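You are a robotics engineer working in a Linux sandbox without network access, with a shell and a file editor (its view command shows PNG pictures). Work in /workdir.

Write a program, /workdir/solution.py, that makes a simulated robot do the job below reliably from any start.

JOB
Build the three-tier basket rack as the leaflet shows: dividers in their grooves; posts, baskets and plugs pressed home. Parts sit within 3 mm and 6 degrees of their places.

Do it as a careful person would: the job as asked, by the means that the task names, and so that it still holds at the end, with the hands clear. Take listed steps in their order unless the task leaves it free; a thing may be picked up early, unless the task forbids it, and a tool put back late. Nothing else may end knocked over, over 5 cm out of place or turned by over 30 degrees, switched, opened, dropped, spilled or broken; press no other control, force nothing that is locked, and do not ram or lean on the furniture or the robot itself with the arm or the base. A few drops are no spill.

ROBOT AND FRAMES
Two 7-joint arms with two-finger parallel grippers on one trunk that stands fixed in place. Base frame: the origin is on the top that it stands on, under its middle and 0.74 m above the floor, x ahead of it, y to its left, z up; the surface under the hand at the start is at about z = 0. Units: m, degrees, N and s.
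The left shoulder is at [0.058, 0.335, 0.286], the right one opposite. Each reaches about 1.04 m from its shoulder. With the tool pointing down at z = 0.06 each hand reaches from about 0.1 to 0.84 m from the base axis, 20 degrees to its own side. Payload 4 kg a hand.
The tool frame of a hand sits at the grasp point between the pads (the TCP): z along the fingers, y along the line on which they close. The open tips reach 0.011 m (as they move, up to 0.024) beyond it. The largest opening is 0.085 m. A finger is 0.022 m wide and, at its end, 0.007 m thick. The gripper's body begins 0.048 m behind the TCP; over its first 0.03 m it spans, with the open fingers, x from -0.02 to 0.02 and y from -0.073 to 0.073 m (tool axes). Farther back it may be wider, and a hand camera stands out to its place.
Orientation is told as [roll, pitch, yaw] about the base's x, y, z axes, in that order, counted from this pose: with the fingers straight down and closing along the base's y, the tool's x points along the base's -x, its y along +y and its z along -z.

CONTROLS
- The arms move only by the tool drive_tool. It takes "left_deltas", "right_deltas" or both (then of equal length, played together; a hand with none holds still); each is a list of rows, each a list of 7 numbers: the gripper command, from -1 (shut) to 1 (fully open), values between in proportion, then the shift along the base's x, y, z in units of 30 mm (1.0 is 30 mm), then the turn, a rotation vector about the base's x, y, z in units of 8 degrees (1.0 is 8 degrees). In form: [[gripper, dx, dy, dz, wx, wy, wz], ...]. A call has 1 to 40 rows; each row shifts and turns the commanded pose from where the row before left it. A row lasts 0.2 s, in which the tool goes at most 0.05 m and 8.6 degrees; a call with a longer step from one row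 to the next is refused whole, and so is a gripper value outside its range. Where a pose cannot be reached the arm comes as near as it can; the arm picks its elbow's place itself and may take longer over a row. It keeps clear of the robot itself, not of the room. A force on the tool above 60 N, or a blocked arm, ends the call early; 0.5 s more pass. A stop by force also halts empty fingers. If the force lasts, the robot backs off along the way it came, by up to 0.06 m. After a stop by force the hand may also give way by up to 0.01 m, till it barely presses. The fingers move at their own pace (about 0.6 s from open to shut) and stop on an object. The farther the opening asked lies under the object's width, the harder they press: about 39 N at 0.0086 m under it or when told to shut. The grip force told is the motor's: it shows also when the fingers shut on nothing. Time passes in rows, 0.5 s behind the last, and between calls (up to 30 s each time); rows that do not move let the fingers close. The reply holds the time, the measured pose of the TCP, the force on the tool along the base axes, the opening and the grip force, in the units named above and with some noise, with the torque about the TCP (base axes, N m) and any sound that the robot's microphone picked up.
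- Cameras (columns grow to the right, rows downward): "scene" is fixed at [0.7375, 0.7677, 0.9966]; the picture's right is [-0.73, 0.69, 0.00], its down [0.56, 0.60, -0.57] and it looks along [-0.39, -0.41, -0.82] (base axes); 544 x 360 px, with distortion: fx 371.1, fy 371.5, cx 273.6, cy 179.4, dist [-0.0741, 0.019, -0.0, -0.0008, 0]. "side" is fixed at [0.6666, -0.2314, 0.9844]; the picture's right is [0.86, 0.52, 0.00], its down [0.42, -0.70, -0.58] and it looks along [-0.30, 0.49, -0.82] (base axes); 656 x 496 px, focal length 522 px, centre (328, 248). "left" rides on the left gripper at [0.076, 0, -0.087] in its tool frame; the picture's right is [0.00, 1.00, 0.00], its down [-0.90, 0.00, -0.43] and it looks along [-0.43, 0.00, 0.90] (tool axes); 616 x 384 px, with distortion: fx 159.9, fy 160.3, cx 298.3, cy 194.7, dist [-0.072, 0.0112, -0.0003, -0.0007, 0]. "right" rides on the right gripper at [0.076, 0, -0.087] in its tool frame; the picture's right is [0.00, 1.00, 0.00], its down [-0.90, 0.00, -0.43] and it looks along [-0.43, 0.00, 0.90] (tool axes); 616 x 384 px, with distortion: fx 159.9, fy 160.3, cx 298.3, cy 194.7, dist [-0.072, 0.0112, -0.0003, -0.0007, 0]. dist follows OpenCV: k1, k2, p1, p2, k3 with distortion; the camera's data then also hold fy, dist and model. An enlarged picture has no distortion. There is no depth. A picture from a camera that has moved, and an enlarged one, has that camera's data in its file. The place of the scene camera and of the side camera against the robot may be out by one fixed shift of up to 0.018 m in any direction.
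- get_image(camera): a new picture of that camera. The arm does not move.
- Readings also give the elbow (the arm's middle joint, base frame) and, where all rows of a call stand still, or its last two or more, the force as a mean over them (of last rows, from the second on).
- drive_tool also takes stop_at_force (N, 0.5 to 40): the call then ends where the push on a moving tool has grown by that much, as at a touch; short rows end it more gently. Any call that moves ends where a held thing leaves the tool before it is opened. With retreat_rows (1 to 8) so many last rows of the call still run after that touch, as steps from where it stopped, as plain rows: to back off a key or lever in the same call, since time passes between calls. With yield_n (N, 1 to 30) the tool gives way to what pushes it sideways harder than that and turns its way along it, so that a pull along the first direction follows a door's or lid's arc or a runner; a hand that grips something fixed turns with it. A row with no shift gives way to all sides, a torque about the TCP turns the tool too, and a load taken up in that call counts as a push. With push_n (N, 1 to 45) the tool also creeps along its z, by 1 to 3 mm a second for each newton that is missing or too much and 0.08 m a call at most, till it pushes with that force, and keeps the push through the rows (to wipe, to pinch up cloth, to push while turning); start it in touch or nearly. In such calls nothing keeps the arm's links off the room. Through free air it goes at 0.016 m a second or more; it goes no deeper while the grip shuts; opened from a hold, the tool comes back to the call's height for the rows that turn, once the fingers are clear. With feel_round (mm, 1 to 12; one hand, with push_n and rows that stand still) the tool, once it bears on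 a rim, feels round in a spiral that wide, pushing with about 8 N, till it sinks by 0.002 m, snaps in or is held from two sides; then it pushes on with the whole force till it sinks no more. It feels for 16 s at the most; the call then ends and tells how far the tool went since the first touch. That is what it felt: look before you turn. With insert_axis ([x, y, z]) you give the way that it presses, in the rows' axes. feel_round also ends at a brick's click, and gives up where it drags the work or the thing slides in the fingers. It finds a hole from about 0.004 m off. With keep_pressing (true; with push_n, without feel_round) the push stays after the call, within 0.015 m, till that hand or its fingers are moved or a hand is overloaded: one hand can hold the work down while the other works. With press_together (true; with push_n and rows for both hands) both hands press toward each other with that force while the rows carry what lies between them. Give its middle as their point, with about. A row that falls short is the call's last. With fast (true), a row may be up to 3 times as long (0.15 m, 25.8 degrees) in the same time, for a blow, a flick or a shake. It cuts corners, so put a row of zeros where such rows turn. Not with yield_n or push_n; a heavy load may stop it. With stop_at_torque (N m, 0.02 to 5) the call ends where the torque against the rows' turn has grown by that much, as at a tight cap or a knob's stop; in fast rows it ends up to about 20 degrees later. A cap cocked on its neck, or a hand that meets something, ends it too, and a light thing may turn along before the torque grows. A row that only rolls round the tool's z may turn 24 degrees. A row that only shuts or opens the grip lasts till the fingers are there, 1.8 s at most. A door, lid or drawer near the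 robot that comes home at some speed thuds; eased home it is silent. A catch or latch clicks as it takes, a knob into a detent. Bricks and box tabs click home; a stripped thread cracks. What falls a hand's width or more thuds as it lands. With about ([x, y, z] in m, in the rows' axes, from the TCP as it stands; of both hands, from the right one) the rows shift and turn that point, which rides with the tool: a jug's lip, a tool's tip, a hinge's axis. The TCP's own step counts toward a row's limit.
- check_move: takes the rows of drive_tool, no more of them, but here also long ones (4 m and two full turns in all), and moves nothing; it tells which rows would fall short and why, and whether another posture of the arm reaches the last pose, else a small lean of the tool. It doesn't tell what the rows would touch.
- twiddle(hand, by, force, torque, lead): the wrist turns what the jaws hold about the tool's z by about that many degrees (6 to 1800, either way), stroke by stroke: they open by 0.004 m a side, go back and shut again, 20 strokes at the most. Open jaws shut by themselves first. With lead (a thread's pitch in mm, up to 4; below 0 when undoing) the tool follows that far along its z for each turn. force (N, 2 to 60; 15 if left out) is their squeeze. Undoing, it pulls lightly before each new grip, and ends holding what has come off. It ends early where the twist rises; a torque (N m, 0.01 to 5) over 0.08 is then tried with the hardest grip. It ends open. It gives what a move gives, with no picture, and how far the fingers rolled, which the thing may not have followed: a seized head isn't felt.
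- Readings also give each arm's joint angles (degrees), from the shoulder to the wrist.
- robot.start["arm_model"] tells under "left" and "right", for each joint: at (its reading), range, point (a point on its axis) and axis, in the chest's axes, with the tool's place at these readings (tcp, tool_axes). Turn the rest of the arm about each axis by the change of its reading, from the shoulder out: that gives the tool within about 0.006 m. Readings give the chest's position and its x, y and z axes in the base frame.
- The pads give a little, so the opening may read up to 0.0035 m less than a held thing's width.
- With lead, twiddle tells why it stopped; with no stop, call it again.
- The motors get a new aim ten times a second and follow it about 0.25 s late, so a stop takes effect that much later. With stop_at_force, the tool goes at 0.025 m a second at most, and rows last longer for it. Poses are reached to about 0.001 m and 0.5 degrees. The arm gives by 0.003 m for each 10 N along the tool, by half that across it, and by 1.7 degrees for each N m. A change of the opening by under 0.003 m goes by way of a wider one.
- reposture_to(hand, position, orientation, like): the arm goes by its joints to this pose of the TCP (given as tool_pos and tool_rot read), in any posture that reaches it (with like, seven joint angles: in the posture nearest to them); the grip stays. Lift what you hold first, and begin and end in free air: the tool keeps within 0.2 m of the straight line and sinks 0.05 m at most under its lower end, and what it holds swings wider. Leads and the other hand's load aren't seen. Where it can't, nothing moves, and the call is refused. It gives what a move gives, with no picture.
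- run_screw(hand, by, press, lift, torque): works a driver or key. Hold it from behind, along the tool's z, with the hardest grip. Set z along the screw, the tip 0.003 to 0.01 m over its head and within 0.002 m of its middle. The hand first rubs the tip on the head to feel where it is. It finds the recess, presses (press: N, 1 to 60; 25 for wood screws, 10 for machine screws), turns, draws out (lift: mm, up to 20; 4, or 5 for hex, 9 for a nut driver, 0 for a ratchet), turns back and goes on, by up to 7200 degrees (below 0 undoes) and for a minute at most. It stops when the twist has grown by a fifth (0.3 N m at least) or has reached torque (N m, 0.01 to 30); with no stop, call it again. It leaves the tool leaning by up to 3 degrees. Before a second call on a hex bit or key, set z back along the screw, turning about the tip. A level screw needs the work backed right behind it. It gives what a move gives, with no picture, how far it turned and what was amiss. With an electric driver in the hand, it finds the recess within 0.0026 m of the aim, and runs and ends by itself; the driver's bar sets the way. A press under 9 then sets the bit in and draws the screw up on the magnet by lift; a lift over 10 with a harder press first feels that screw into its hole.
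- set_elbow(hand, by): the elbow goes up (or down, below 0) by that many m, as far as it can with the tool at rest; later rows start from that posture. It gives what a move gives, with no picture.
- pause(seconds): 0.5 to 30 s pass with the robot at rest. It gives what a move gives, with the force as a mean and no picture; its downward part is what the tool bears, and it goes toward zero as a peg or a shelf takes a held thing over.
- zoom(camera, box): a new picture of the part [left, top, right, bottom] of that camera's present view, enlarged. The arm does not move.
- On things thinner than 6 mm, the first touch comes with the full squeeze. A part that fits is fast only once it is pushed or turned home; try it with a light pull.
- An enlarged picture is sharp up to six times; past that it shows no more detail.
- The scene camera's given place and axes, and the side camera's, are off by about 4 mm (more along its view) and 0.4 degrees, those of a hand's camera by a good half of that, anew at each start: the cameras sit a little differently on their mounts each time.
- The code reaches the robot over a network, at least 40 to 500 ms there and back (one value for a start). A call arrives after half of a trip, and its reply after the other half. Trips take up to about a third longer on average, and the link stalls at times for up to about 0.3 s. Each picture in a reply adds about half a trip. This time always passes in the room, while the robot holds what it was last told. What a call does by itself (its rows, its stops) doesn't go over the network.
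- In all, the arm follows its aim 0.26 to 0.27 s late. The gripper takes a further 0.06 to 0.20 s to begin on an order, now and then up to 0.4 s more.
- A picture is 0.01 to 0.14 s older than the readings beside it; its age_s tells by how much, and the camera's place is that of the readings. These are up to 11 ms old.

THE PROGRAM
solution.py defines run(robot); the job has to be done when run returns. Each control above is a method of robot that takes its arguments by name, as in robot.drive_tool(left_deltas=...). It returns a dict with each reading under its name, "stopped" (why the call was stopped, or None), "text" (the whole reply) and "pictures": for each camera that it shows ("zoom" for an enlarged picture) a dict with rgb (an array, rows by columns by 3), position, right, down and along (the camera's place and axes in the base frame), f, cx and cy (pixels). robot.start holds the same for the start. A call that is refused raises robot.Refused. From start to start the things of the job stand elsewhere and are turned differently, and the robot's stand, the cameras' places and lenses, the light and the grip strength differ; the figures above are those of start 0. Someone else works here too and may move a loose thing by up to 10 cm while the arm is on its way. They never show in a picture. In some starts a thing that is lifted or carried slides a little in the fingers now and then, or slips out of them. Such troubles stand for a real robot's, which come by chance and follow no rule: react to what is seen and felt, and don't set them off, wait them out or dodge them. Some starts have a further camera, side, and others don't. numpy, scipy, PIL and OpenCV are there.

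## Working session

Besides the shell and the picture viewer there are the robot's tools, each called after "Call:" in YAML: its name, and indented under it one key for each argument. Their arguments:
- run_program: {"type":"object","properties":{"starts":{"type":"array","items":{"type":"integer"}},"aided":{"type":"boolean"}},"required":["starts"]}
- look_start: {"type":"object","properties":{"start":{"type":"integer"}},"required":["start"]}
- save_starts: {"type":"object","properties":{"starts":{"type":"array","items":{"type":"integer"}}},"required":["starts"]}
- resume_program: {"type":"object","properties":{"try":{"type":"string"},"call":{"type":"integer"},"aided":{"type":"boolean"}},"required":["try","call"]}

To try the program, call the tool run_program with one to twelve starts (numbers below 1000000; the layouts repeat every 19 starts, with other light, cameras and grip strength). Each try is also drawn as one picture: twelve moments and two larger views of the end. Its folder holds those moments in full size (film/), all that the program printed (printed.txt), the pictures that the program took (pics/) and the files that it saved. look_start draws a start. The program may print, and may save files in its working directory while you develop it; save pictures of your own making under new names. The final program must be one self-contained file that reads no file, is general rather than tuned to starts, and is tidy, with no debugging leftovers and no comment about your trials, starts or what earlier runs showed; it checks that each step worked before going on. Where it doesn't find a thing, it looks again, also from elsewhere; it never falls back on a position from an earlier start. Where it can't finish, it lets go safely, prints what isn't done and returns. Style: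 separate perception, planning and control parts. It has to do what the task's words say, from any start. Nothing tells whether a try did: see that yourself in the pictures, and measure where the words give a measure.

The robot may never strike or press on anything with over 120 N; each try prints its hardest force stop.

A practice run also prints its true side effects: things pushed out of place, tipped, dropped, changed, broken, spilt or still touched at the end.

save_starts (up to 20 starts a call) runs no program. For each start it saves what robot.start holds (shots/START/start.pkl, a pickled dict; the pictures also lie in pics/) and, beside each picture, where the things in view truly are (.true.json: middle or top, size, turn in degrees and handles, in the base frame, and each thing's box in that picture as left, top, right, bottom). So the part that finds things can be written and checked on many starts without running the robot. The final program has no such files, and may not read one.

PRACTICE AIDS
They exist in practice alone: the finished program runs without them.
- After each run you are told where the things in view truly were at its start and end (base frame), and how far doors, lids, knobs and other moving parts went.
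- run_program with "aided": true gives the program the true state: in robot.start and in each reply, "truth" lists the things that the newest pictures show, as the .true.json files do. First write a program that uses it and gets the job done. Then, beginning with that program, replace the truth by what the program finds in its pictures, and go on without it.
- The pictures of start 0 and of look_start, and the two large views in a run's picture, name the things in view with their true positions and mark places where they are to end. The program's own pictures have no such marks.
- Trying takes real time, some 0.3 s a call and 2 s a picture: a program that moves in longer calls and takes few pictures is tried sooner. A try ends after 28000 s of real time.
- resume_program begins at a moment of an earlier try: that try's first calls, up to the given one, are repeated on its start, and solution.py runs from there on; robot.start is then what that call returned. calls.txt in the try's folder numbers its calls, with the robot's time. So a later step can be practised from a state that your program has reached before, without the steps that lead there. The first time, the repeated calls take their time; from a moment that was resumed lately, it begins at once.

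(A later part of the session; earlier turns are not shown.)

Call:
run_program:
  starts: [38,39,40,41,42,43,44,45,46,47,48,49]
  aided: true

```text
start 38: the program ran to its end; ended at 1005 s after 357 calls; force stops 0; side effects: none; picture: runs/021_start38/film.png
truly, at the start (base frame, m): grey divider middle [0.385, 0.55, 0.037], turned 90.0 degrees; grey divider middle [0.385, 0.595, 0.037], turned 90.0 degrees; grey divider middle [0.385, 0.64, 0.037], turned 90.0 degrees; grey divider middle [0.385, 0.685, 0.037], turned 90.0 degrees; pink basket middle [0.192, -0.032, 0.036], turned 68.0 degrees; yellow basket middle [0.218, 0.605, 0.036], turned 90.0 degrees; short post middle [0.415, -0.105, 0.067], turned 90.0 degrees; short post middle [0.415, -0.059, 0.067], turned 90.0 degrees; short post middle [0.415, -0.013, 0.067], turned 90.0 degrees; short post middle [0.415, 0.033, 0.067], turned 90.0 degrees; short post middle [0.35, -0.105, 0.067], turned 90.0 degrees; short post middle [0.35, -0.059, 0.067], turned 90.0 degrees; short post middle [0.35, -0.013, 0.067], turned 90.0 degrees; short post middle [0.35, 0.033, 0.067], turned 90.0 degrees; domed plug middle [0.343, 0.125, 0.024], turned -44.0 degrees; domed plug middle [0.484, 0.213, 0.012], turned 135.0 degrees
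truly, at the end (base frame, m): grey divider middle [0.385, 0.55, 0.037], turned 90.0 degrees; grey divider middle [0.22, 0.261, 0.052], turned 90.0 degrees; grey divider middle [0.219, 0.34, 0.052], turned 90.0 degrees; grey divider middle [0.385, 0.685, 0.037], turned 90.0 degrees; pink basket middle [0.258, 0.119, 0.111], turned 90.0 degrees; yellow basket middle [0.218, 0.605, 0.036], turned 90.0 degrees; short post middle [0.415, -0.105, 0.067], turned 90.0 degrees; short post middle [0.415, -0.059, 0.067], turned 90.0 degrees; short post middle [0.415, -0.013, 0.067], turned 90.0 degrees; short post middle [0.415, 0.033, 0.067], turned 90.0 degrees; short post middle [0.152, 0.409, 0.113], turned 61.0 degrees; short post middle [0.284, 0.41, 0.113], turned -177.0 degrees; short post middle [0.288, 0.192, 0.113], turned 135.0 degrees; short post middle [0.153, 0.19, 0.113], turned 90.0 degrees; domed plug middle [0.343, 0.125, 0.024], turned -44.0 degrees; domed plug middle [0.484, 0.213, 0.012], turned 135.0 degrees
post on the blue basket: the post slipped from the fingers
pink basket on the blue basket: the pink basket slipped from the fingers
Stopped: a pink basket is not to be seen.
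Not done: the pink basket on the blue basket.
Not done: the divider on the pink basket.
Not done: the post on the pink basket.
Not done: the post on the pink basket.
Not done: the post on the pink basket.
Not done: the post on the pink basket.
Not done: the yellow basket on the pink basket.
Not done: the divider on the yellow basket.
Not done: the plug on the yellow basket.
Not done: the plug on the yellow basket.
Not done: the plug on the yellow basket.
Not done: the plug on the yellow basket.

start 39: the program ran to its end; ended at 2089 s after 476 calls; force stops 0; side effects: none; picture: runs/021_start39/film.png
truly, at the start (base frame, m): grey divider middle [0.385, 0.55, 0.037], turned 90.0 degrees; grey divider middle [0.385, 0.595, 0.037], turned 90.0 degrees; grey divider middle [0.385, 0.64, 0.037], turned 90.0 degrees; grey divider middle [0.385, 0.685, 0.037], turned 90.0 degrees; pink basket middle [0.14, 0.013, 0.036], turned -89.0 degrees; yellow basket middle [0.219, 0.633, 0.036], turned -89.0 degrees; short post middle [0.415, -0.105, 0.067], turned 90.0 degrees; short post middle [0.415, -0.059, 0.067], turned 90.0 degrees; short post middle [0.415, -0.013, 0.067], turned 90.0 degrees; short post middle [0.415, 0.033, 0.067], turned 90.0 degrees; short post middle [0.35, -0.105, 0.067], turned 90.0 degrees; short post middle [0.35, -0.059, 0.067], turned 90.0 degrees; short post middle [0.35, -0.013, 0.067], turned 90.0 degrees; short post middle [0.35, 0.033, 0.067], turned 90.0 degrees; domed plug middle [0.35, -0.189, 0.012], turned 175.0 degrees; domed plug middle [0.417, 0.482, 0.024], turned -130.0 degrees
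truly, at the end (base frame, m): grey divider middle [0.385, 0.55, 0.037], turned 90.0 degrees; grey divider middle [0.219, 0.259, 0.052], turned 90.0 degrees; grey divider middle [0.4, 0.532, 0.037], turned 89.0 degrees; grey divider middle [0.218, 0.339, 0.052], turned 90.0 degrees; pink basket middle [0.217, 0.3, 0.155], turned 90.0 degrees; yellow basket middle [0.219, 0.633, 0.036], turned -89.0 degrees; short post middle [0.415, -0.105, 0.067], turned 90.0 degrees; short post middle [0.415, -0.059, 0.067], turned 90.0 degrees; short post middle [0.151, 0.41, 0.113], turned 71.0 degrees; short post middle [0.415, 0.033, 0.067], turned 90.0 degrees; short post middle [0.22, 0.366, 0.079], turned 142.0 degrees; short post middle [0.152, 0.19, 0.113], turned 138.0 degrees; short post middle [0.283, 0.41, 0.113], turned 180.0 degrees; short post middle [0.284, 0.19, 0.113], turned 119.0 degrees; domed plug middle [0.35, -0.189, 0.012], turned 175.0 degrees; domed plug middle [0.417, 0.482, 0.024], turned -130.0 degrees
divider on the blue basket: the divider slipped from the fingers
post on the blue basket: the post slipped from the fingers
post on the blue basket: the post slipped from the fingers
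post on the blue basket: the post slipped from the fingers
pink basket on the blue basket: the pink basket slipped from the fingers
divider on the pink basket: the divider cannot be taken where it is thought to be
Stopped: time cap.
Not done: the divider on the pink basket.
Not done: the post on the pink basket.
Not done: the post on the pink basket.
Not done: the post on the pink basket.
Not done: the post on the pink basket.
Not done: the yellow basket on the pink basket.
Not done: the divider on the yellow basket.
Not done: the plug on the yellow basket.
Not done: the plug on the yellow basket.
Not done: the plug on the yellow basket.
Not done: the plug on the yellow basket.

start 40: the program ran to its end; ended at 2845 s after 736 calls; force stops 0; side effects: desk post on the floor; picture: runs/021_start40/film.png
truly, at the start (base frame, m): grey divider middle [0.385, 0.55, 0.037], turned 90.0 degrees; grey divider middle [0.385, 0.595, 0.037], turned 90.0 degrees; grey divider middle [0.385, 0.64, 0.037], turned 90.0 degrees; grey divider middle [0.385, 0.685, 0.037], turned 90.0 degrees; pink basket middle [0.181, -0.038, 0.036], turned -108.0 degrees; yellow basket middle [0.218, 0.605, 0.036], turned 90.0 degrees; short post middle [0.415, -0.105, 0.067], turned 90.0 degrees; short post middle [0.415, -0.059, 0.067], turned 90.0 degrees; short post middle [0.415, -0.013, 0.067], turned 90.0 degrees; short post middle [0.415, 0.033, 0.067], turned 90.0 degrees; short post middle [0.35, -0.105, 0.067], turned 90.0 degrees; short post middle [0.35, -0.059, 0.067], turned 90.0 degrees; short post middle [0.35, -0.013, 0.067], turned 90.0 degrees; short post middle [0.35, 0.033, 0.067], turned 90.0 degrees; domed plug middle [0.323, 0.308, 0.024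], turned 180.0 degrees; domed plug middle [0.251, 0.13, 0.024], turned 95.0 degrees
truly, at the end (base frame, m): grey divider middle [0.218, 0.299, 0.157], turned 90.0 degrees; grey divider middle [0.218, 0.258, 0.052], turned 90.0 degrees; grey divider middle [0.219, 0.339, 0.052], turned 90.0 degrees; grey divider middle [0.385, 0.685, 0.037], turned 90.0 degrees; pink basket middle [0.218, 0.299, 0.153], turned -90.0 degrees; yellow basket middle [0.218, 0.605, 0.036], turned 90.0 degrees; short post middle [0.415, -0.105, 0.067], turned 90.0 degrees; short post middle [0.872, 0.171, -0.732], turned -104.0 degrees; short post middle [0.151, 0.189, 0.218], turned 119.0 degrees; short post middle [0.284, 0.188, 0.218], turned 134.0 degrees; short post middle [0.152, 0.189, 0.113], turned -57.0 degrees; short post middle [0.284, 0.189, 0.113], turned 149.0 degrees; short post middle [0.285, 0.409, 0.113], turned 165.0 degrees; short post middle [0.152, 0.409, 0.113], turned 50.0 degrees; domed plug middle [0.323, 0.309, 0.024], turned -180.0 degrees; domed plug middle [0.251, 0.13, 0.024], turned 95.0 degrees
divider on the blue basket: the divider slipped from the fingers
post on the blue basket: the post slipped from the fingers
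pink basket on the blue basket: the pink basket is not where it was seen
pink basket on the blue basket: the pink basket cannot be brought to its place by the right hand
divider on the pink basket: the divider slipped from the fingers
post on the pink basket: the post slipped from the fingers
Stopped: time cap.
Not done: the post on the pink basket.
Not done: the post on the pink basket.
Not done: the yellow basket on the pink basket.
Not done: the divider on the yellow basket.
Not done: the plug on the yellow basket.
Not done: the plug on the yellow basket.
Not done: the plug on the yellow basket.
Not done: the plug on the yellow basket.

start 41: the program ran to its end; ended at 2657 s after 431 calls; force stops 0; side effects: none; picture: runs/021_start41/film.png
truly, at the start (base frame, m): grey divider middle [0.385, 0.55, 0.037], turned 90.0 degrees; grey divider middle [0.385, 0.595, 0.037], turned 90.0 degrees; grey divider middle [0.385, 0.64, 0.037], turned 90.0 degrees; grey divider middle [0.385, 0.685, 0.037], turned 90.0 degrees; pink basket middle [0.218, -0.005, 0.036], turned 90.0 degrees; yellow basket middle [0.218, 0.605, 0.036], turned 90.0 degrees; short post middle [0.415, -0.105, 0.067], turned 90.0 degrees; short post middle [0.415, -0.059, 0.067], turned 90.0 degrees; short post middle [0.415, -0.013, 0.067], turned 90.0 degrees; short post middle [0.415, 0.033, 0.067], turned 90.0 degrees; short post middle [0.35, -0.105, 0.067], turned 90.0 degrees; short post middle [0.35, -0.059, 0.067], turned 90.0 degrees; short post middle [0.35, -0.013, 0.067], turned 90.0 degrees; short post middle [0.35, 0.033, 0.067], turned 90.0 degrees; domed plug middle [0.411, 0.44, 0.024], turned -37.0 degrees; domed plug middle [0.459, 0.082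, 0.024], turned 163.0 degrees
truly, at the end (base frame, m): grey divider middle [0.385, 0.55, 0.037], turned 90.0 degrees; grey divider middle [0.218, 0.259, 0.052], turned 90.0 degrees; grey divider middle [0.379, 0.558, 0.036], turned 90.0 degrees; grey divider middle [0.385, 0.685, 0.037], turned 90.0 degrees; pink basket middle [0.218, -0.005, 0.036], turned 90.0 degrees; yellow basket middle [0.218, 0.605, 0.036], turned 90.0 degrees; short post middle [0.415, -0.105, 0.067], turned 90.0 degrees; short post middle [0.415, -0.059, 0.067], turned 90.0 degrees; short post middle [0.415, -0.013, 0.067], turned 90.0 degrees; short post middle [0.415, 0.033, 0.067], turned 90.0 degrees; short post middle [0.35, -0.105, 0.067], turned 90.0 degrees; short post middle [0.35, -0.059, 0.067], turned 90.0 degrees; short post middle [0.35, -0.013, 0.067], turned 90.0 degrees; short post middle [0.35, 0.033, 0.067], turned 90.0 degrees; domed plug middle [0.411, 0.44, 0.024], turned -37.0 degrees; domed plug middle [0.459, 0.082, 0.024], turned 163.0 degrees
divider on the blue basket: the divider slipped from the fingers
divider on the blue basket: the divider was missed: the fingers shut at 9 mm
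Stopped: time cap.
Not done: the divider on the blue basket.
Not done: the post on the blue basket.
Not done: the post on the blue basket.
Not done: the post on the blue basket.
Not done: the post on the blue basket.
Not done: the pink basket on the blue basket.
Not done: the divider on the pink basket.
Not done: the post on the pink basket.
Not done: the post on the pink basket.
Not done: the post on the pink basket.
Not done: the post on the pink basket.
Not done: the yellow basket on the pink basket.
Not done: the divider on the yellow basket.
Not done: the plug on the yellow basket.
Not done: the plug on the yellow basket.
Not done: the plug on the yellow basket.
Not done: the plug on the yellow basket.

start 42: the program ran to its end; ended at 1832 s after 383 calls; force stops 0; side effects: desk divider on the floor; picture: runs/021_start42/film.png
truly, at the start (base frame, m): grey divider middle [0.385, 0.55, 0.037], turned 90.0 degrees; grey divider middle [0.385, 0.595, 0.037], turned 90.0 degrees; grey divider middle [0.385, 0.64, 0.037], turned 90.0 degrees; grey divider middle [0.385, 0.685, 0.037], turned 90.0 degrees; pink basket middle [0.218, -0.12, 0.036], turned 107.0 degrees; yellow basket middle [0.218, 0.605, 0.036], turned 90.0 degrees; short post middle [0.415, -0.105, 0.067], turned 90.0 degrees; short post middle [0.415, -0.059, 0.067], turned 90.0 degrees; short post middle [0.415, -0.013, 0.067], turned 90.0 degrees; short post middle [0.415, 0.033, 0.067], turned 90.0 degrees; short post middle [0.35, -0.105, 0.067], turned 90.0 degrees; short post middle [0.35, -0.059, 0.067], turned 90.0 degrees; short post middle [0.35, -0.013, 0.067], turned 90.0 degrees; short post middle [0.35, 0.033, 0.067], turned 90.0 degrees; domed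 plug middle [0.349, 0.227, 0.024], turned 164.0 degrees; domed plug middle [0.397, 0.314, 0.024], turned -44.0 degrees
truly, at the end (base frame, m): grey divider middle [0.22, 0.339, 0.052], turned 90.0 degrees; grey divider middle [0.919, 0.243, -0.739], turned -167.0 degrees; grey divider middle [0.22, 0.258, 0.052], turned 90.0 degrees; grey divider middle [0.385, 0.685, 0.037], turned 90.0 degrees; pink basket middle [0.218, -0.12, 0.036], turned 107.0 degrees; yellow basket middle [0.218, 0.605, 0.036], turned 90.0 degrees; short post middle [0.407, 0.131, 0.078], turned 105.0 degrees; short post middle [0.415, -0.059, 0.067], turned 90.0 degrees; short post middle [0.415, -0.013, 0.067], turned 90.0 degrees; short post middle [0.415, 0.033, 0.067], turned 90.0 degrees; short post middle [0.285, 0.189, 0.113], turned 104.0 degrees; short post middle [0.303, -0.095, 0.02], turned 178.0 degrees; short post middle [0.153, 0.189, 0.113], turned 30.0 degrees; short post middle [0.35, 0.033, 0.067], turned 90.0 degrees; domed plug middle [0.349, 0.227, 0.024], turned 164.0 degrees; domed plug middle [0.397, 0.314, 0.024], turned -44.0 degrees
divider on the blue basket: the divider slipped from the fingers
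divider on the blue basket: the divider slipped from the fingers
divider on the blue basket: the divider was missed: the fingers shut at 0 mm
divider on the blue basket: the divider was missed: the fingers shut at 0 mm
divider on the blue basket: the divider was missed: the fingers shut at 0 mm
divider on the blue basket: the divider was missed: the fingers shut at 0 mm
divider on the blue basket: the divider was missed: the fingers shut at 0 mm
post on the blue basket: the post slipped from the fingers
post on the blue basket: the post slipped from the fingers
Stopped: time cap.
Not done: the post on the blue basket.
Not done: the post on the blue basket.
Not done: the pink basket on the blue basket.
Not done: the divider on the pink basket.
Not done: the post on the pink basket.
Not done: the post on the pink basket.
Not done: the post on the pink basket.
Not done: the post on the pink basket.
Not done: the yellow basket on the pink basket.
Not done: the divider on the yellow basket.
Not done: the plug on the yellow basket.
Not done: the plug on the yellow basket.
Not done: the plug on the yellow basket.
Not done: the plug on the yellow basket.

start 43: the program ran to its end; ended at 1819 s after 452 calls; force stops 0; side effects: none; picture: runs/021_start43/film.png
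truly, at the start (base frame, m): grey divider middle [0.385, 0.55, 0.037], turned 90.0 degrees; grey divider middle [0.385, 0.595, 0.037], turned 90.0 degrees; grey divider middle [0.385, 0.64, 0.037], turned 90.0 degrees; grey divider middle [0.385, 0.685, 0.037], turned 90.0 degrees; pink basket middle [0.218, -0.005, 0.036], turned 90.0 degrees; yellow basket middle [0.218, 0.605, 0.036], turned 90.0 degrees; short post middle [0.415, -0.105, 0.067], turned 90.0 degrees; short post middle [0.415, -0.059, 0.067], turned 90.0 degrees; short post middle [0.415, -0.013, 0.067], turned 90.0 degrees; short post middle [0.415, 0.033, 0.067], turned 90.0 degrees; short post middle [0.35, -0.105, 0.067], turned 90.0 degrees; short post middle [0.35, -0.059, 0.067], turned 90.0 degrees; short post middle [0.35, -0.013, 0.067], turned 90.0 degrees; short post middle [0.35, 0.033, 0.067], turned 90.0 degrees; domed plug middle [0.489, -0.167, 0.012], turned -53.0 degrees; domed plug middle [0.406, 0.322, 0.024], turned 110.0 degrees
truly, at the end (base frame, m): grey divider middle [0.385, 0.55, 0.037], turned 90.0 degrees; grey divider middle [0.217, 0.261, 0.052], turned 90.0 degrees; grey divider middle [0.22, 0.341, 0.052], turned 90.0 degrees; grey divider middle [0.385, 0.685, 0.037], turned 90.0 degrees; pink basket middle [0.218, -0.005, 0.036], turned 90.0 degrees; yellow basket middle [0.218, 0.605, 0.036], turned 90.0 degrees; short post middle [0.415, -0.105, 0.067], turned 90.0 degrees; short post middle [0.415, -0.059, 0.067], turned 90.0 degrees; short post middle [0.415, -0.013, 0.067], turned 90.0 degrees; short post middle [0.415, 0.033, 0.067], turned 90.0 degrees; short post middle [0.35, -0.105, 0.067], turned 90.0 degrees; short post middle [0.35, -0.059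, 0.067], turned 90.0 degrees; short post middle [0.293, 0.028, 0.02], turned 4.0 degrees; short post middle [0.35, 0.033, 0.067], turned 90.0 degrees; domed plug middle [0.489, -0.167, 0.012], turned -53.0 degrees; domed plug middle [0.406, 0.322, 0.024], turned 110.0 degrees
divider on the blue basket: the divider slipped from the fingers
divider on the blue basket: the divider did not go in
divider on the blue basket: the divider did not go in
divider on the blue basket: the divider was put down
post on the blue basket: the post slipped from the fingers
post on the blue basket: the post was missed: the fingers met something
post on the blue basket: the post was missed: the fingers met something
post on the blue basket: the post was missed: the fingers met something
post on the blue basket: the post was missed: the fingers met something
post on the blue basket: the post was missed: the fingers met something
post on the blue basket: the post was missed: the fingers met something
post on the blue basket: the post was missed: the fingers met something
post on the blue basket: the post was missed: the fingers met something
post on the blue basket: the post was missed: the fingers met something
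post on the blue basket: the post was missed: the fingers met something
post on the blue basket: the post was missed: the fingers met something
post on the blue basket: the post was missed: the fingers met something
post on the blue basket: the post was missed: the fingers met something
post on the blue basket: the post was missed: the fingers met something
Stopped: a step keeps failing.
Not done: the post on the blue basket.
Not done: the post on the blue basket.
Not done: the post on the blue basket.
Not done: the post on the blue basket.
Not done: the pink basket on the blue basket.
Not done: the divider on the pink basket.
Not done: the post on the pink basket.
Not done: the post on the pink basket.
Not done: the post on the pink basket.
Not done: the post on the pink basket.
Not done: the yellow basket on the pink basket.
Not done: the divider on the yellow basket.
Not done: the plug on the yellow basket.
Not done: the plug on the yellow basket.
Not done: the plug on the yellow basket.
Not done: the plug on the yellow basket.

start 44: the program ran to its end; ended at 841 s after 337 calls; force stops 0; side effects: none; picture: runs/021_start44/film.png
truly, at the start (base frame, m): grey divider middle [0.385, 0.55, 0.037], turned 90.0 degrees; grey divider middle [0.385, 0.595, 0.037], turned 90.0 degrees; grey divider middle [0.385, 0.64, 0.037], turned 90.0 degrees; grey divider middle [0.385, 0.685, 0.037], turned 90.0 degrees; pink basket middle [0.208, -0.026, 0.036], turned 76.0 degrees; yellow basket middle [0.218, 0.605, 0.036], turned 90.0 degrees; short post middle [0.415, -0.105, 0.067], turned 90.0 degrees; short post middle [0.415, -0.059, 0.067], turned 90.0 degrees; short post middle [0.415, -0.013, 0.067], turned 90.0 degrees; short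 post middle [0.415, 0.033, 0.067], turned 90.0 degrees; short post middle [0.35, -0.105, 0.067], turned 90.0 degrees; short post middle [0.35, -0.059, 0.067], turned 90.0 degrees; short post middle [0.35, -0.013, 0.067], turned 90.0 degrees; short post middle [0.35, 0.033, 0.067], turned 90.0 degrees; domed plug middle [0.455, -0.071, 0.024], turned 46.0 degrees; domed plug middle [0.483, 0.229, 0.012], turned -153.0 degrees
truly, at the end (base frame, m): grey divider middle [0.385, 0.55, 0.037], turned 90.0 degrees; grey divider middle [0.217, 0.261, 0.052], turned 90.0 degrees; grey divider middle [0.217, 0.34, 0.052], turned -90.0 degrees; grey divider middle [0.385, 0.685, 0.037], turned 90.0 degrees; pink basket middle [0.223, 0.227, 0.137], turned 90.0 degrees; yellow basket middle [0.218, 0.605, 0.036], turned 90.0 degrees; short post middle [0.415, -0.105, 0.067], turned 90.0 degrees; short post middle [0.415, -0.059, 0.067], turned 90.0 degrees; short post middle [0.415, -0.013, 0.067], turned 90.0 degrees; short post middle [0.415, 0.033, 0.067], turned 90.0 degrees; short post middle [0.152, 0.411, 0.113], turned 151.0 degrees; short post middle [0.151, 0.191, 0.113], turned 150.0 degrees; short post middle [0.284, 0.191, 0.113], turned 90.0 degrees; short post middle [0.284, 0.411, 0.113], turned 89.0 degrees; domed plug middle [0.455, -0.071, 0.024], turned 46.0 degrees; domed plug middle [0.483, 0.229, 0.012], turned -153.0 degrees
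divider on the blue basket: the divider slipped from the fingers
pink basket on the blue basket: the pink basket slipped from the fingers
Stopped: a pink basket is not to be seen.
Not done: the pink basket on the blue basket.
Not done: the divider on the pink basket.
Not done: the post on the pink basket.
Not done: the post on the pink basket.
Not done: the post on the pink basket.
Not done: the post on the pink basket.
Not done: the yellow basket on the pink basket.
Not done: the divider on the yellow basket.
Not done: the plug on the yellow basket.
Not done: the plug on the yellow basket.
Not done: the plug on the yellow basket.
Not done: the plug on the yellow basket.

start 45: the program ran to its end; ended at 1827 s after 414 calls; force stops 0; side effects: none; picture: runs/021_start45/film.png
truly, at the start (base frame, m): grey divider middle [0.385, 0.55, 0.037], turned 90.0 degrees; grey divider middle [0.385, 0.595, 0.037], turned 90.0 degrees; grey divider middle [0.385, 0.64, 0.037], turned 90.0 degrees; grey divider middle [0.385, 0.685, 0.037], turned 90.0 degrees; pink basket middle [0.218, -0.005, 0.036], turned 90.0 degrees; yellow basket middle [0.218, 0.605, 0.036], turned 90.0 degrees; short post middle [0.415, -0.105, 0.067], turned 90.0 degrees; short post middle [0.415, -0.059, 0.067], turned 90.0 degrees; short post middle [0.415, -0.013, 0.067], turned 90.0 degrees; short post middle [0.415, 0.033, 0.067], turned 90.0 degrees; short post middle [0.35, -0.105, 0.067], turned 90.0 degrees; short post middle [0.35, -0.059, 0.067], turned 90.0 degrees; short post middle [0.35, -0.013, 0.067], turned 90.0 degrees; short post middle [0.35, 0.033, 0.067], turned 90.0 degrees; domed plug middle [0.171, 0.147, 0.024], turned 69.0 degrees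; domed plug middle [0.488, -0.151, 0.012], turned -72.0 degrees
truly, at the end (base frame, m): grey divider middle [0.385, 0.55, 0.037], turned 90.0 degrees; grey divider middle [0.219, 0.259, 0.052], turned 90.0 degrees; grey divider middle [0.224, 0.352, 0.048], turned 161.0 degrees; grey divider middle [0.385, 0.685, 0.037], turned 90.0 degrees; pink basket middle [0.218, -0.005, 0.036], turned 90.0 degrees; yellow basket middle [0.218, 0.605, 0.036], turned 90.0 degrees; short post middle [0.415, -0.105, 0.067], turned 90.0 degrees; short post middle [0.415, -0.059, 0.067], turned 90.0 degrees; short post middle [0.415, -0.013, 0.067], turned 90.0 degrees; short post middle [0.415, 0.033, 0.067], turned 90.0 degrees; short post middle [0.35, -0.105, 0.067], turned 90.0 degrees; short post middle [0.35, -0.059, 0.067], turned 90.0 degrees; short post middle [0.35, -0.013, 0.067], turned 90.0 degrees; short post middle [0.35, 0.033, 0.067], turned 90.0 degrees; domed plug middle [0.171, 0.147, 0.024], turned 69.0 degrees; domed plug middle [0.488, -0.151, 0.012], turned -72.0 degrees
divider on the blue basket: the divider slipped from the fingers
divider on the blue basket: the divider cannot be taken where it is thought to be
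divider on the blue basket: the divider cannot be taken where it is thought to be
divider on the blue basket: the divider cannot be taken where it is thought to be
divider on the blue basket: the divider cannot be taken where it is thought to be
divider on the blue basket: the divider cannot be taken where it is thought to be
divider on the blue basket: the divider cannot be taken where it is thought to be
divider on the blue basket: the divider cannot be taken where it is thought to be
divider on the blue basket: the divider cannot be taken where it is thought to be
divider on the blue basket: the divider cannot be taken where it is thought to be
divider on the blue basket: the divider cannot be taken where it is thought to be
divider on the blue basket: the divider cannot be taken where it is thought to be
Stopped: time cap.
Not done: the divider on the blue basket.
Not done: the post on the blue basket.
Not done: the post on the blue basket.
Not done: the post on the blue basket.
Not done: the post on the blue basket.
Not done: the pink basket on the blue basket.
Not done: the divider on the pink basket.
Not done: the post on the pink basket.
Not done: the post on the pink basket.
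Not done: the post on the pink basket.
Not done: the post on the pink basket.
Not done: the yellow basket on the pink basket.
Not done: the divider on the yellow basket.
Not done: the plug on the yellow basket.
Not done: the plug on the yellow basket.
Not done: the plug on the yellow basket.
Not done: the plug on the yellow basket.

start 46: the program ran to its end; ended at 1800 s after 635 calls; force stops 0; side effects: none; picture: runs/021_start46/film.png
truly, at the start (base frame, m): grey divider middle [0.385, 0.55, 0.037], turned 90.0 degrees; grey divider middle [0.385, 0.595, 0.037], turned 90.0 degrees; grey divider middle [0.385, 0.64, 0.037], turned 90.0 degrees; grey divider middle [0.385, 0.685, 0.037], turned 90.0 degrees; pink basket middle [0.194, -0.067, 0.036], turned 1.0 degrees; yellow basket middle [0.218, 0.605, 0.036], turned 90.0 degrees; short post middle [0.415, -0.105, 0.067], turned 90.0 degrees; short post middle [0.415, -0.059, 0.067], turned 90.0 degrees; short post middle [0.415, -0.013, 0.067], turned 90.0 degrees; short post middle [0.415, 0.033, 0.067], turned 90.0 degrees; short post middle [0.35, -0.105, 0.067], turned 90.0 degrees; short post middle [0.35, -0.059, 0.067], turned 90.0 degrees; short post middle [0.35, -0.013, 0.067], turned 90.0 degrees; short post middle [0.35, 0.033, 0.067], turned 90.0 degrees; domed plug middle [0.443, 0.281, 0.024], turned 179.0 degrees; domed plug middle [0.426, 0.125, 0.024], turned -149.0 degrees
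truly, at the end (base frame, m): grey divider middle [0.218, 0.3, 0.157], turned 90.0 degrees; grey divider middle [0.218, 0.26, 0.052], turned 90.0 degrees; grey divider middle [0.219, 0.34, 0.052], turned 90.0 degrees; grey divider middle [0.216, 0.301, 0.262], turned 90.0 degrees; pink basket middle [0.217, 0.3, 0.153], turned -90.0 degrees; yellow basket middle [0.217, 0.3, 0.258], turned 90.0 degrees; short post middle [0.152, 0.41, 0.218], turned 90.0 degrees; short post middle [0.152, 0.41, 0.113], turned 156.0 degrees; short post middle [0.284, 0.41, 0.218], turned 71.0 degrees; short post middle [0.151, 0.19, 0.218], turned 145.0 degrees; short post middle [0.284, 0.41, 0.113], turned 119.0 degrees; short post middle [0.283, 0.19, 0.113], turned 150.0 degrees; short post middle [0.283, 0.19, 0.218], turned -10.0 degrees; short post middle [0.151, 0.19, 0.113], turned 122.0 degrees; domed plug middle [0.284, 0.41, 0.283], turned -167.0 degrees; domed plug middle [0.152, 0.41, 0.283], turned 86.0 degrees
post on the blue basket: the post slipped from the fingers
post on the blue basket: the post slipped from the fingers
post on the blue basket: the post slipped from the fingers
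post on the blue basket: the post is not where it was seen
post on the pink basket: the post was missed: the fingers met something
post on the pink basket: the post slipped from the fingers
post on the pink basket: the post slipped from the fingers
plug on the yellow basket: the plug slipped from the fingers
plug on the yellow basket: the plug is not where it was seen
The rack is built.

start 47: the program ran to its end; ended at 1831 s after 369 calls; force stops 0; side effects: none; picture: runs/021_start47/film.png
truly, at the start (base frame, m): grey divider middle [0.385, 0.55, 0.037], turned 90.0 degrees; grey divider middle [0.385, 0.595, 0.037], turned 90.0 degrees; grey divider middle [0.385, 0.64, 0.037], turned 90.0 degrees; grey divider middle [0.385, 0.685, 0.037], turned 90.0 degrees; pink basket middle [0.229, -0.046, 0.036], turned 95.0 degrees; yellow basket middle [0.218, 0.605, 0.036], turned 90.0 degrees; short post middle [0.415, -0.105, 0.067], turned 90.0 degrees; short post middle [0.415, -0.059, 0.067], turned 90.0 degrees; short post middle [0.415, -0.013, 0.067], turned 90.0 degrees; short post middle [0.415, 0.033, 0.067], turned 90.0 degrees; short post middle [0.35, -0.105, 0.067], turned 90.0 degrees; short post middle [0.35, -0.059, 0.067], turned 90.0 degrees; short post middle [0.35, -0.013, 0.067], turned 90.0 degrees; short post middle [0.35, 0.033, 0.067], turned 90.0 degrees; domed plug middle [0.49, 0.437, 0.012], turned -103.0 degrees; domed plug middle [0.368, 0.35, 0.024], turned -33.0 degrees
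truly, at the end (base frame, m): grey divider middle [0.291, 0.342, 0.092], turned 90.0 degrees; grey divider middle [0.219, 0.261, 0.052], turned 90.0 degrees; grey divider middle [0.352, 0.287, 0.013], turned 113.0 degrees; grey divider middle [0.38, 0.514, 0.013], turned 85.0 degrees; pink basket middle [0.229, -0.046, 0.036], turned 95.0 degrees; yellow basket middle [0.218, 0.605, 0.036], turned 90.0 degrees; short post middle [0.415, -0.105, 0.067], turned 90.0 degrees; short post middle [0.415, -0.059, 0.067], turned 90.0 degrees; short post middle [0.415, -0.013, 0.067], turned 90.0 degrees; short post middle [0.415, 0.033, 0.067], turned 90.0 degrees; short post middle [0.35, -0.105, 0.067], turned 90.0 degrees; short post middle [0.35, -0.059, 0.067], turned 90.0 degrees; short post middle [0.35, -0.013, 0.067], turned 90.0 degrees; short post middle [0.35, 0.033, 0.067], turned 90.0 degrees; domed plug middle [0.49, 0.437, 0.012], turned -103.0 degrees; domed plug middle [0.299, 0.355, 0.022], turned -20.0 degrees
divider on the blue basket: the divider slipped from the fingers
divider on the blue basket: the divider slipped from the fingers
divider on the blue basket: the divider slipped from the fingers
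divider on the blue basket: the divider was missed: the fingers shut at 0 mm
divider on the blue basket: the divider was missed: the fingers shut at 0 mm
divider on the blue basket: the divider slipped from the fingers
divider on the blue basket: the divider slipped from the fingers
divider on the blue basket: the divider was missed: the fingers shut at 0 mm
Stopped: time cap.
Not done: the divider on the blue basket.
Not done: the post on the blue basket.
Not done: the post on the blue basket.
Not done: the post on the blue basket.
Not done: the post on the blue basket.
Not done: the pink basket on the blue basket.
Not done: the divider on the pink basket.
Not done: the post on the pink basket.
Not done: the post on the pink basket.
Not done: the post on the pink basket.
Not done: the post on the pink basket.
Not done: the yellow basket on the pink basket.
Not done: the divider on the yellow basket.
Not done: the plug on the yellow basket.
Not done: the plug on the yellow basket.
Not done: the plug on the yellow basket.
Not done: the plug on the yellow basket.

start 48: the program ran to its end; ended at 1814 s after 371 calls; force stops 0; side effects: none; picture: runs/021_start48/film.png
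truly, at the start (base frame, m): grey divider middle [0.385, 0.55, 0.037], turned 90.0 degrees; grey divider middle [0.385, 0.595, 0.037], turned 90.0 degrees; grey divider middle [0.385, 0.64, 0.037], turned 90.0 degrees; grey divider middle [0.385, 0.685, 0.037], turned 90.0 degrees; pink basket middle [0.192, 0.0, 0.036], turned 117.0 degrees; yellow basket middle [0.218, 0.605, 0.036], turned 90.0 degrees; short post middle [0.415, -0.105, 0.067], turned 90.0 degrees; short post middle [0.415, -0.059, 0.067], turned 90.0 degrees; short post middle [0.415, -0.013, 0.067], turned 90.0 degrees; short post middle [0.415, 0.033, 0.067], turned 90.0 degrees; short post middle [0.35, -0.105, 0.067], turned 90.0 degrees; short post middle [0.35, -0.059, 0.067], turned 90.0 degrees; short post middle [0.35, -0.013, 0.067], turned 90.0 degrees; short post middle [0.35, 0.033, 0.067], turned 90.0 degrees; domed plug middle [0.438, 0.108, 0.024], turned -152.0 degrees; domed plug middle [0.452, 0.317, 0.024], turned -158.0 degrees
truly, at the end (base frame, m): grey divider middle [0.221, 0.34, 0.052], turned -90.0 degrees; grey divider middle [0.386, 0.578, 0.027], turned 91.0 degrees; grey divider middle [0.221, 0.259, 0.052], turned 90.0 degrees; grey divider middle [0.385, 0.685, 0.037], turned 90.0 degrees; pink basket middle [0.192, 0.0, 0.036], turned 117.0 degrees; yellow basket middle [0.218, 0.605, 0.036], turned 90.0 degrees; short post middle [0.415, -0.105, 0.067], turned 90.0 degrees; short post middle [0.415, -0.059, 0.067], turned 90.0 degrees; short post middle [0.415, -0.013, 0.067], turned 90.0 degrees; short post middle [0.415, 0.033, 0.067], turned 90.0 degrees; short post middle [0.153, 0.409, 0.113], turned 90.0 degrees; short post middle [0.153, 0.189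, 0.113], turned 135.0 degrees; short post middle [0.285, 0.189, 0.113], turned 135.0 degrees; short post middle [0.285, 0.41, 0.113], turned 120.0 degrees; domed plug middle [0.438, 0.108, 0.024], turned -152.0 degrees; domed plug middle [0.452, 0.317, 0.024], turned -158.0 degrees
divider on the blue basket: the divider slipped from the fingers
divider on the blue basket: the divider is not where it was seen
divider on the blue basket: the divider was missed: the fingers shut at 5 mm
divider on the blue basket: the divider was missed: the fingers shut at 5 mm
divider on the blue basket: the divider was missed: the fingers shut at 5 mm
Stopped: time cap.
Not done: the pink basket on the blue basket.
Not done: the divider on the pink basket.
Not done: the post on the pink basket.
Not done: the post on the pink basket.
Not done: the post on the pink basket.
Not done: the post on the pink basket.
Not done: the yellow basket on the pink basket.
Not done: the divider on the yellow basket.
Not done: the plug on the yellow basket.
Not done: the plug on the yellow basket.
Not done: the plug on the yellow basket.
Not done: the plug on the yellow basket.

start 49: the program ran to its end; ended at 1867 s after 417 calls; force stops 0; side effects: none; picture: runs/021_start49/film.png
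truly, at the start (base frame, m): grey divider middle [0.385, 0.55, 0.037], turned 90.0 degrees; grey divider middle [0.385, 0.595, 0.037], turned 90.0 degrees; grey divider middle [0.385, 0.64, 0.037], turned 90.0 degrees; grey divider middle [0.385, 0.685, 0.037], turned 90.0 degrees; pink basket middle [0.189, 0.021, 0.036], turned -115.0 degrees; yellow basket middle [0.218, 0.605, 0.036], turned 90.0 degrees; short post middle [0.415, -0.105, 0.067], turned 90.0 degrees; short post middle [0.415, -0.059, 0.067], turned 90.0 degrees; short post middle [0.415, -0.013, 0.067], turned 90.0 degrees; short post middle [0.415, 0.033, 0.067], turned 90.0 degrees; short post middle [0.35, -0.105, 0.067], turned 90.0 degrees; short post middle [0.35, -0.059, 0.067], turned 90.0 degrees; short post middle [0.35, -0.013, 0.067], turned 90.0 degrees; short post middle [0.35, 0.033, 0.067], turned 90.0 degrees; domed plug middle [0.439, 0.108, 0.024], turned 0.0 degrees; domed plug middle [0.452, -0.053, 0.024], turned 4.0 degrees
truly, at the end (base frame, m): grey divider middle [0.377, 0.445, 0.037], turned 88.0 degrees; grey divider middle [0.219, 0.26, 0.052], turned 90.0 degrees; grey divider middle [0.223, 0.336, 0.048], turned 169.0 degrees; grey divider middle [0.385, 0.685, 0.037], turned 90.0 degrees; pink basket middle [0.189, 0.021, 0.036], turned -115.0 degrees; yellow basket middle [0.218, 0.605, 0.036], turned 90.0 degrees; short post middle [0.415, -0.105, 0.067], turned 90.0 degrees; short post middle [0.415, -0.059, 0.067], turned 90.0 degrees; short post middle [0.415, -0.013, 0.067], turned 90.0 degrees; short post middle [0.415, 0.033, 0.067], turned 90.0 degrees; short post middle [0.35, -0.105, 0.067], turned 90.0 degrees; short post middle [0.35, -0.059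, 0.067], turned 90.0 degrees; short post middle [0.35, -0.013, 0.067], turned 90.0 degrees; short post middle [0.35, 0.033, 0.067], turned 90.0 degrees; domed plug middle [0.439, 0.108, 0.024], turned 0.0 degrees; domed plug middle [0.452, -0.053, 0.024], turned 4.0 degrees
divider on the blue basket: the divider slipped from the fingers
divider on the blue basket: the divider slipped from the fingers
divider on the blue basket: the divider slipped from the fingers
divider on the blue basket: the divider did not go in
divider on the blue basket: the divider did not go in
divider on the blue basket: the divider did not go in
divider on the blue basket: the divider was put down
divider on the blue basket: the divider did not go in
divider on the blue basket: the divider did not go in
divider on the blue basket: the divider did not go in
Stopped: time cap.
Not done: the divider on the blue basket.
Not done: the post on the blue basket.
Not done: the post on the blue basket.
Not done: the post on the blue basket.
Not done: the post on the blue basket.
Not done: the pink basket on the blue basket.
Not done: the divider on the pink basket.
Not done: the post on the pink basket.
Not done: the post on the pink basket.
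Not done: the post on the pink basket.
Not done: the post on the pink basket.
Not done: the yellow basket on the pink basket.
Not done: the divider on the yellow basket.
Not done: the plug on the yellow basket.
Not done: the plug on the yellow basket.
Not done: the plug on the yellow basket.
Not done: the plug on the yellow basket.
```

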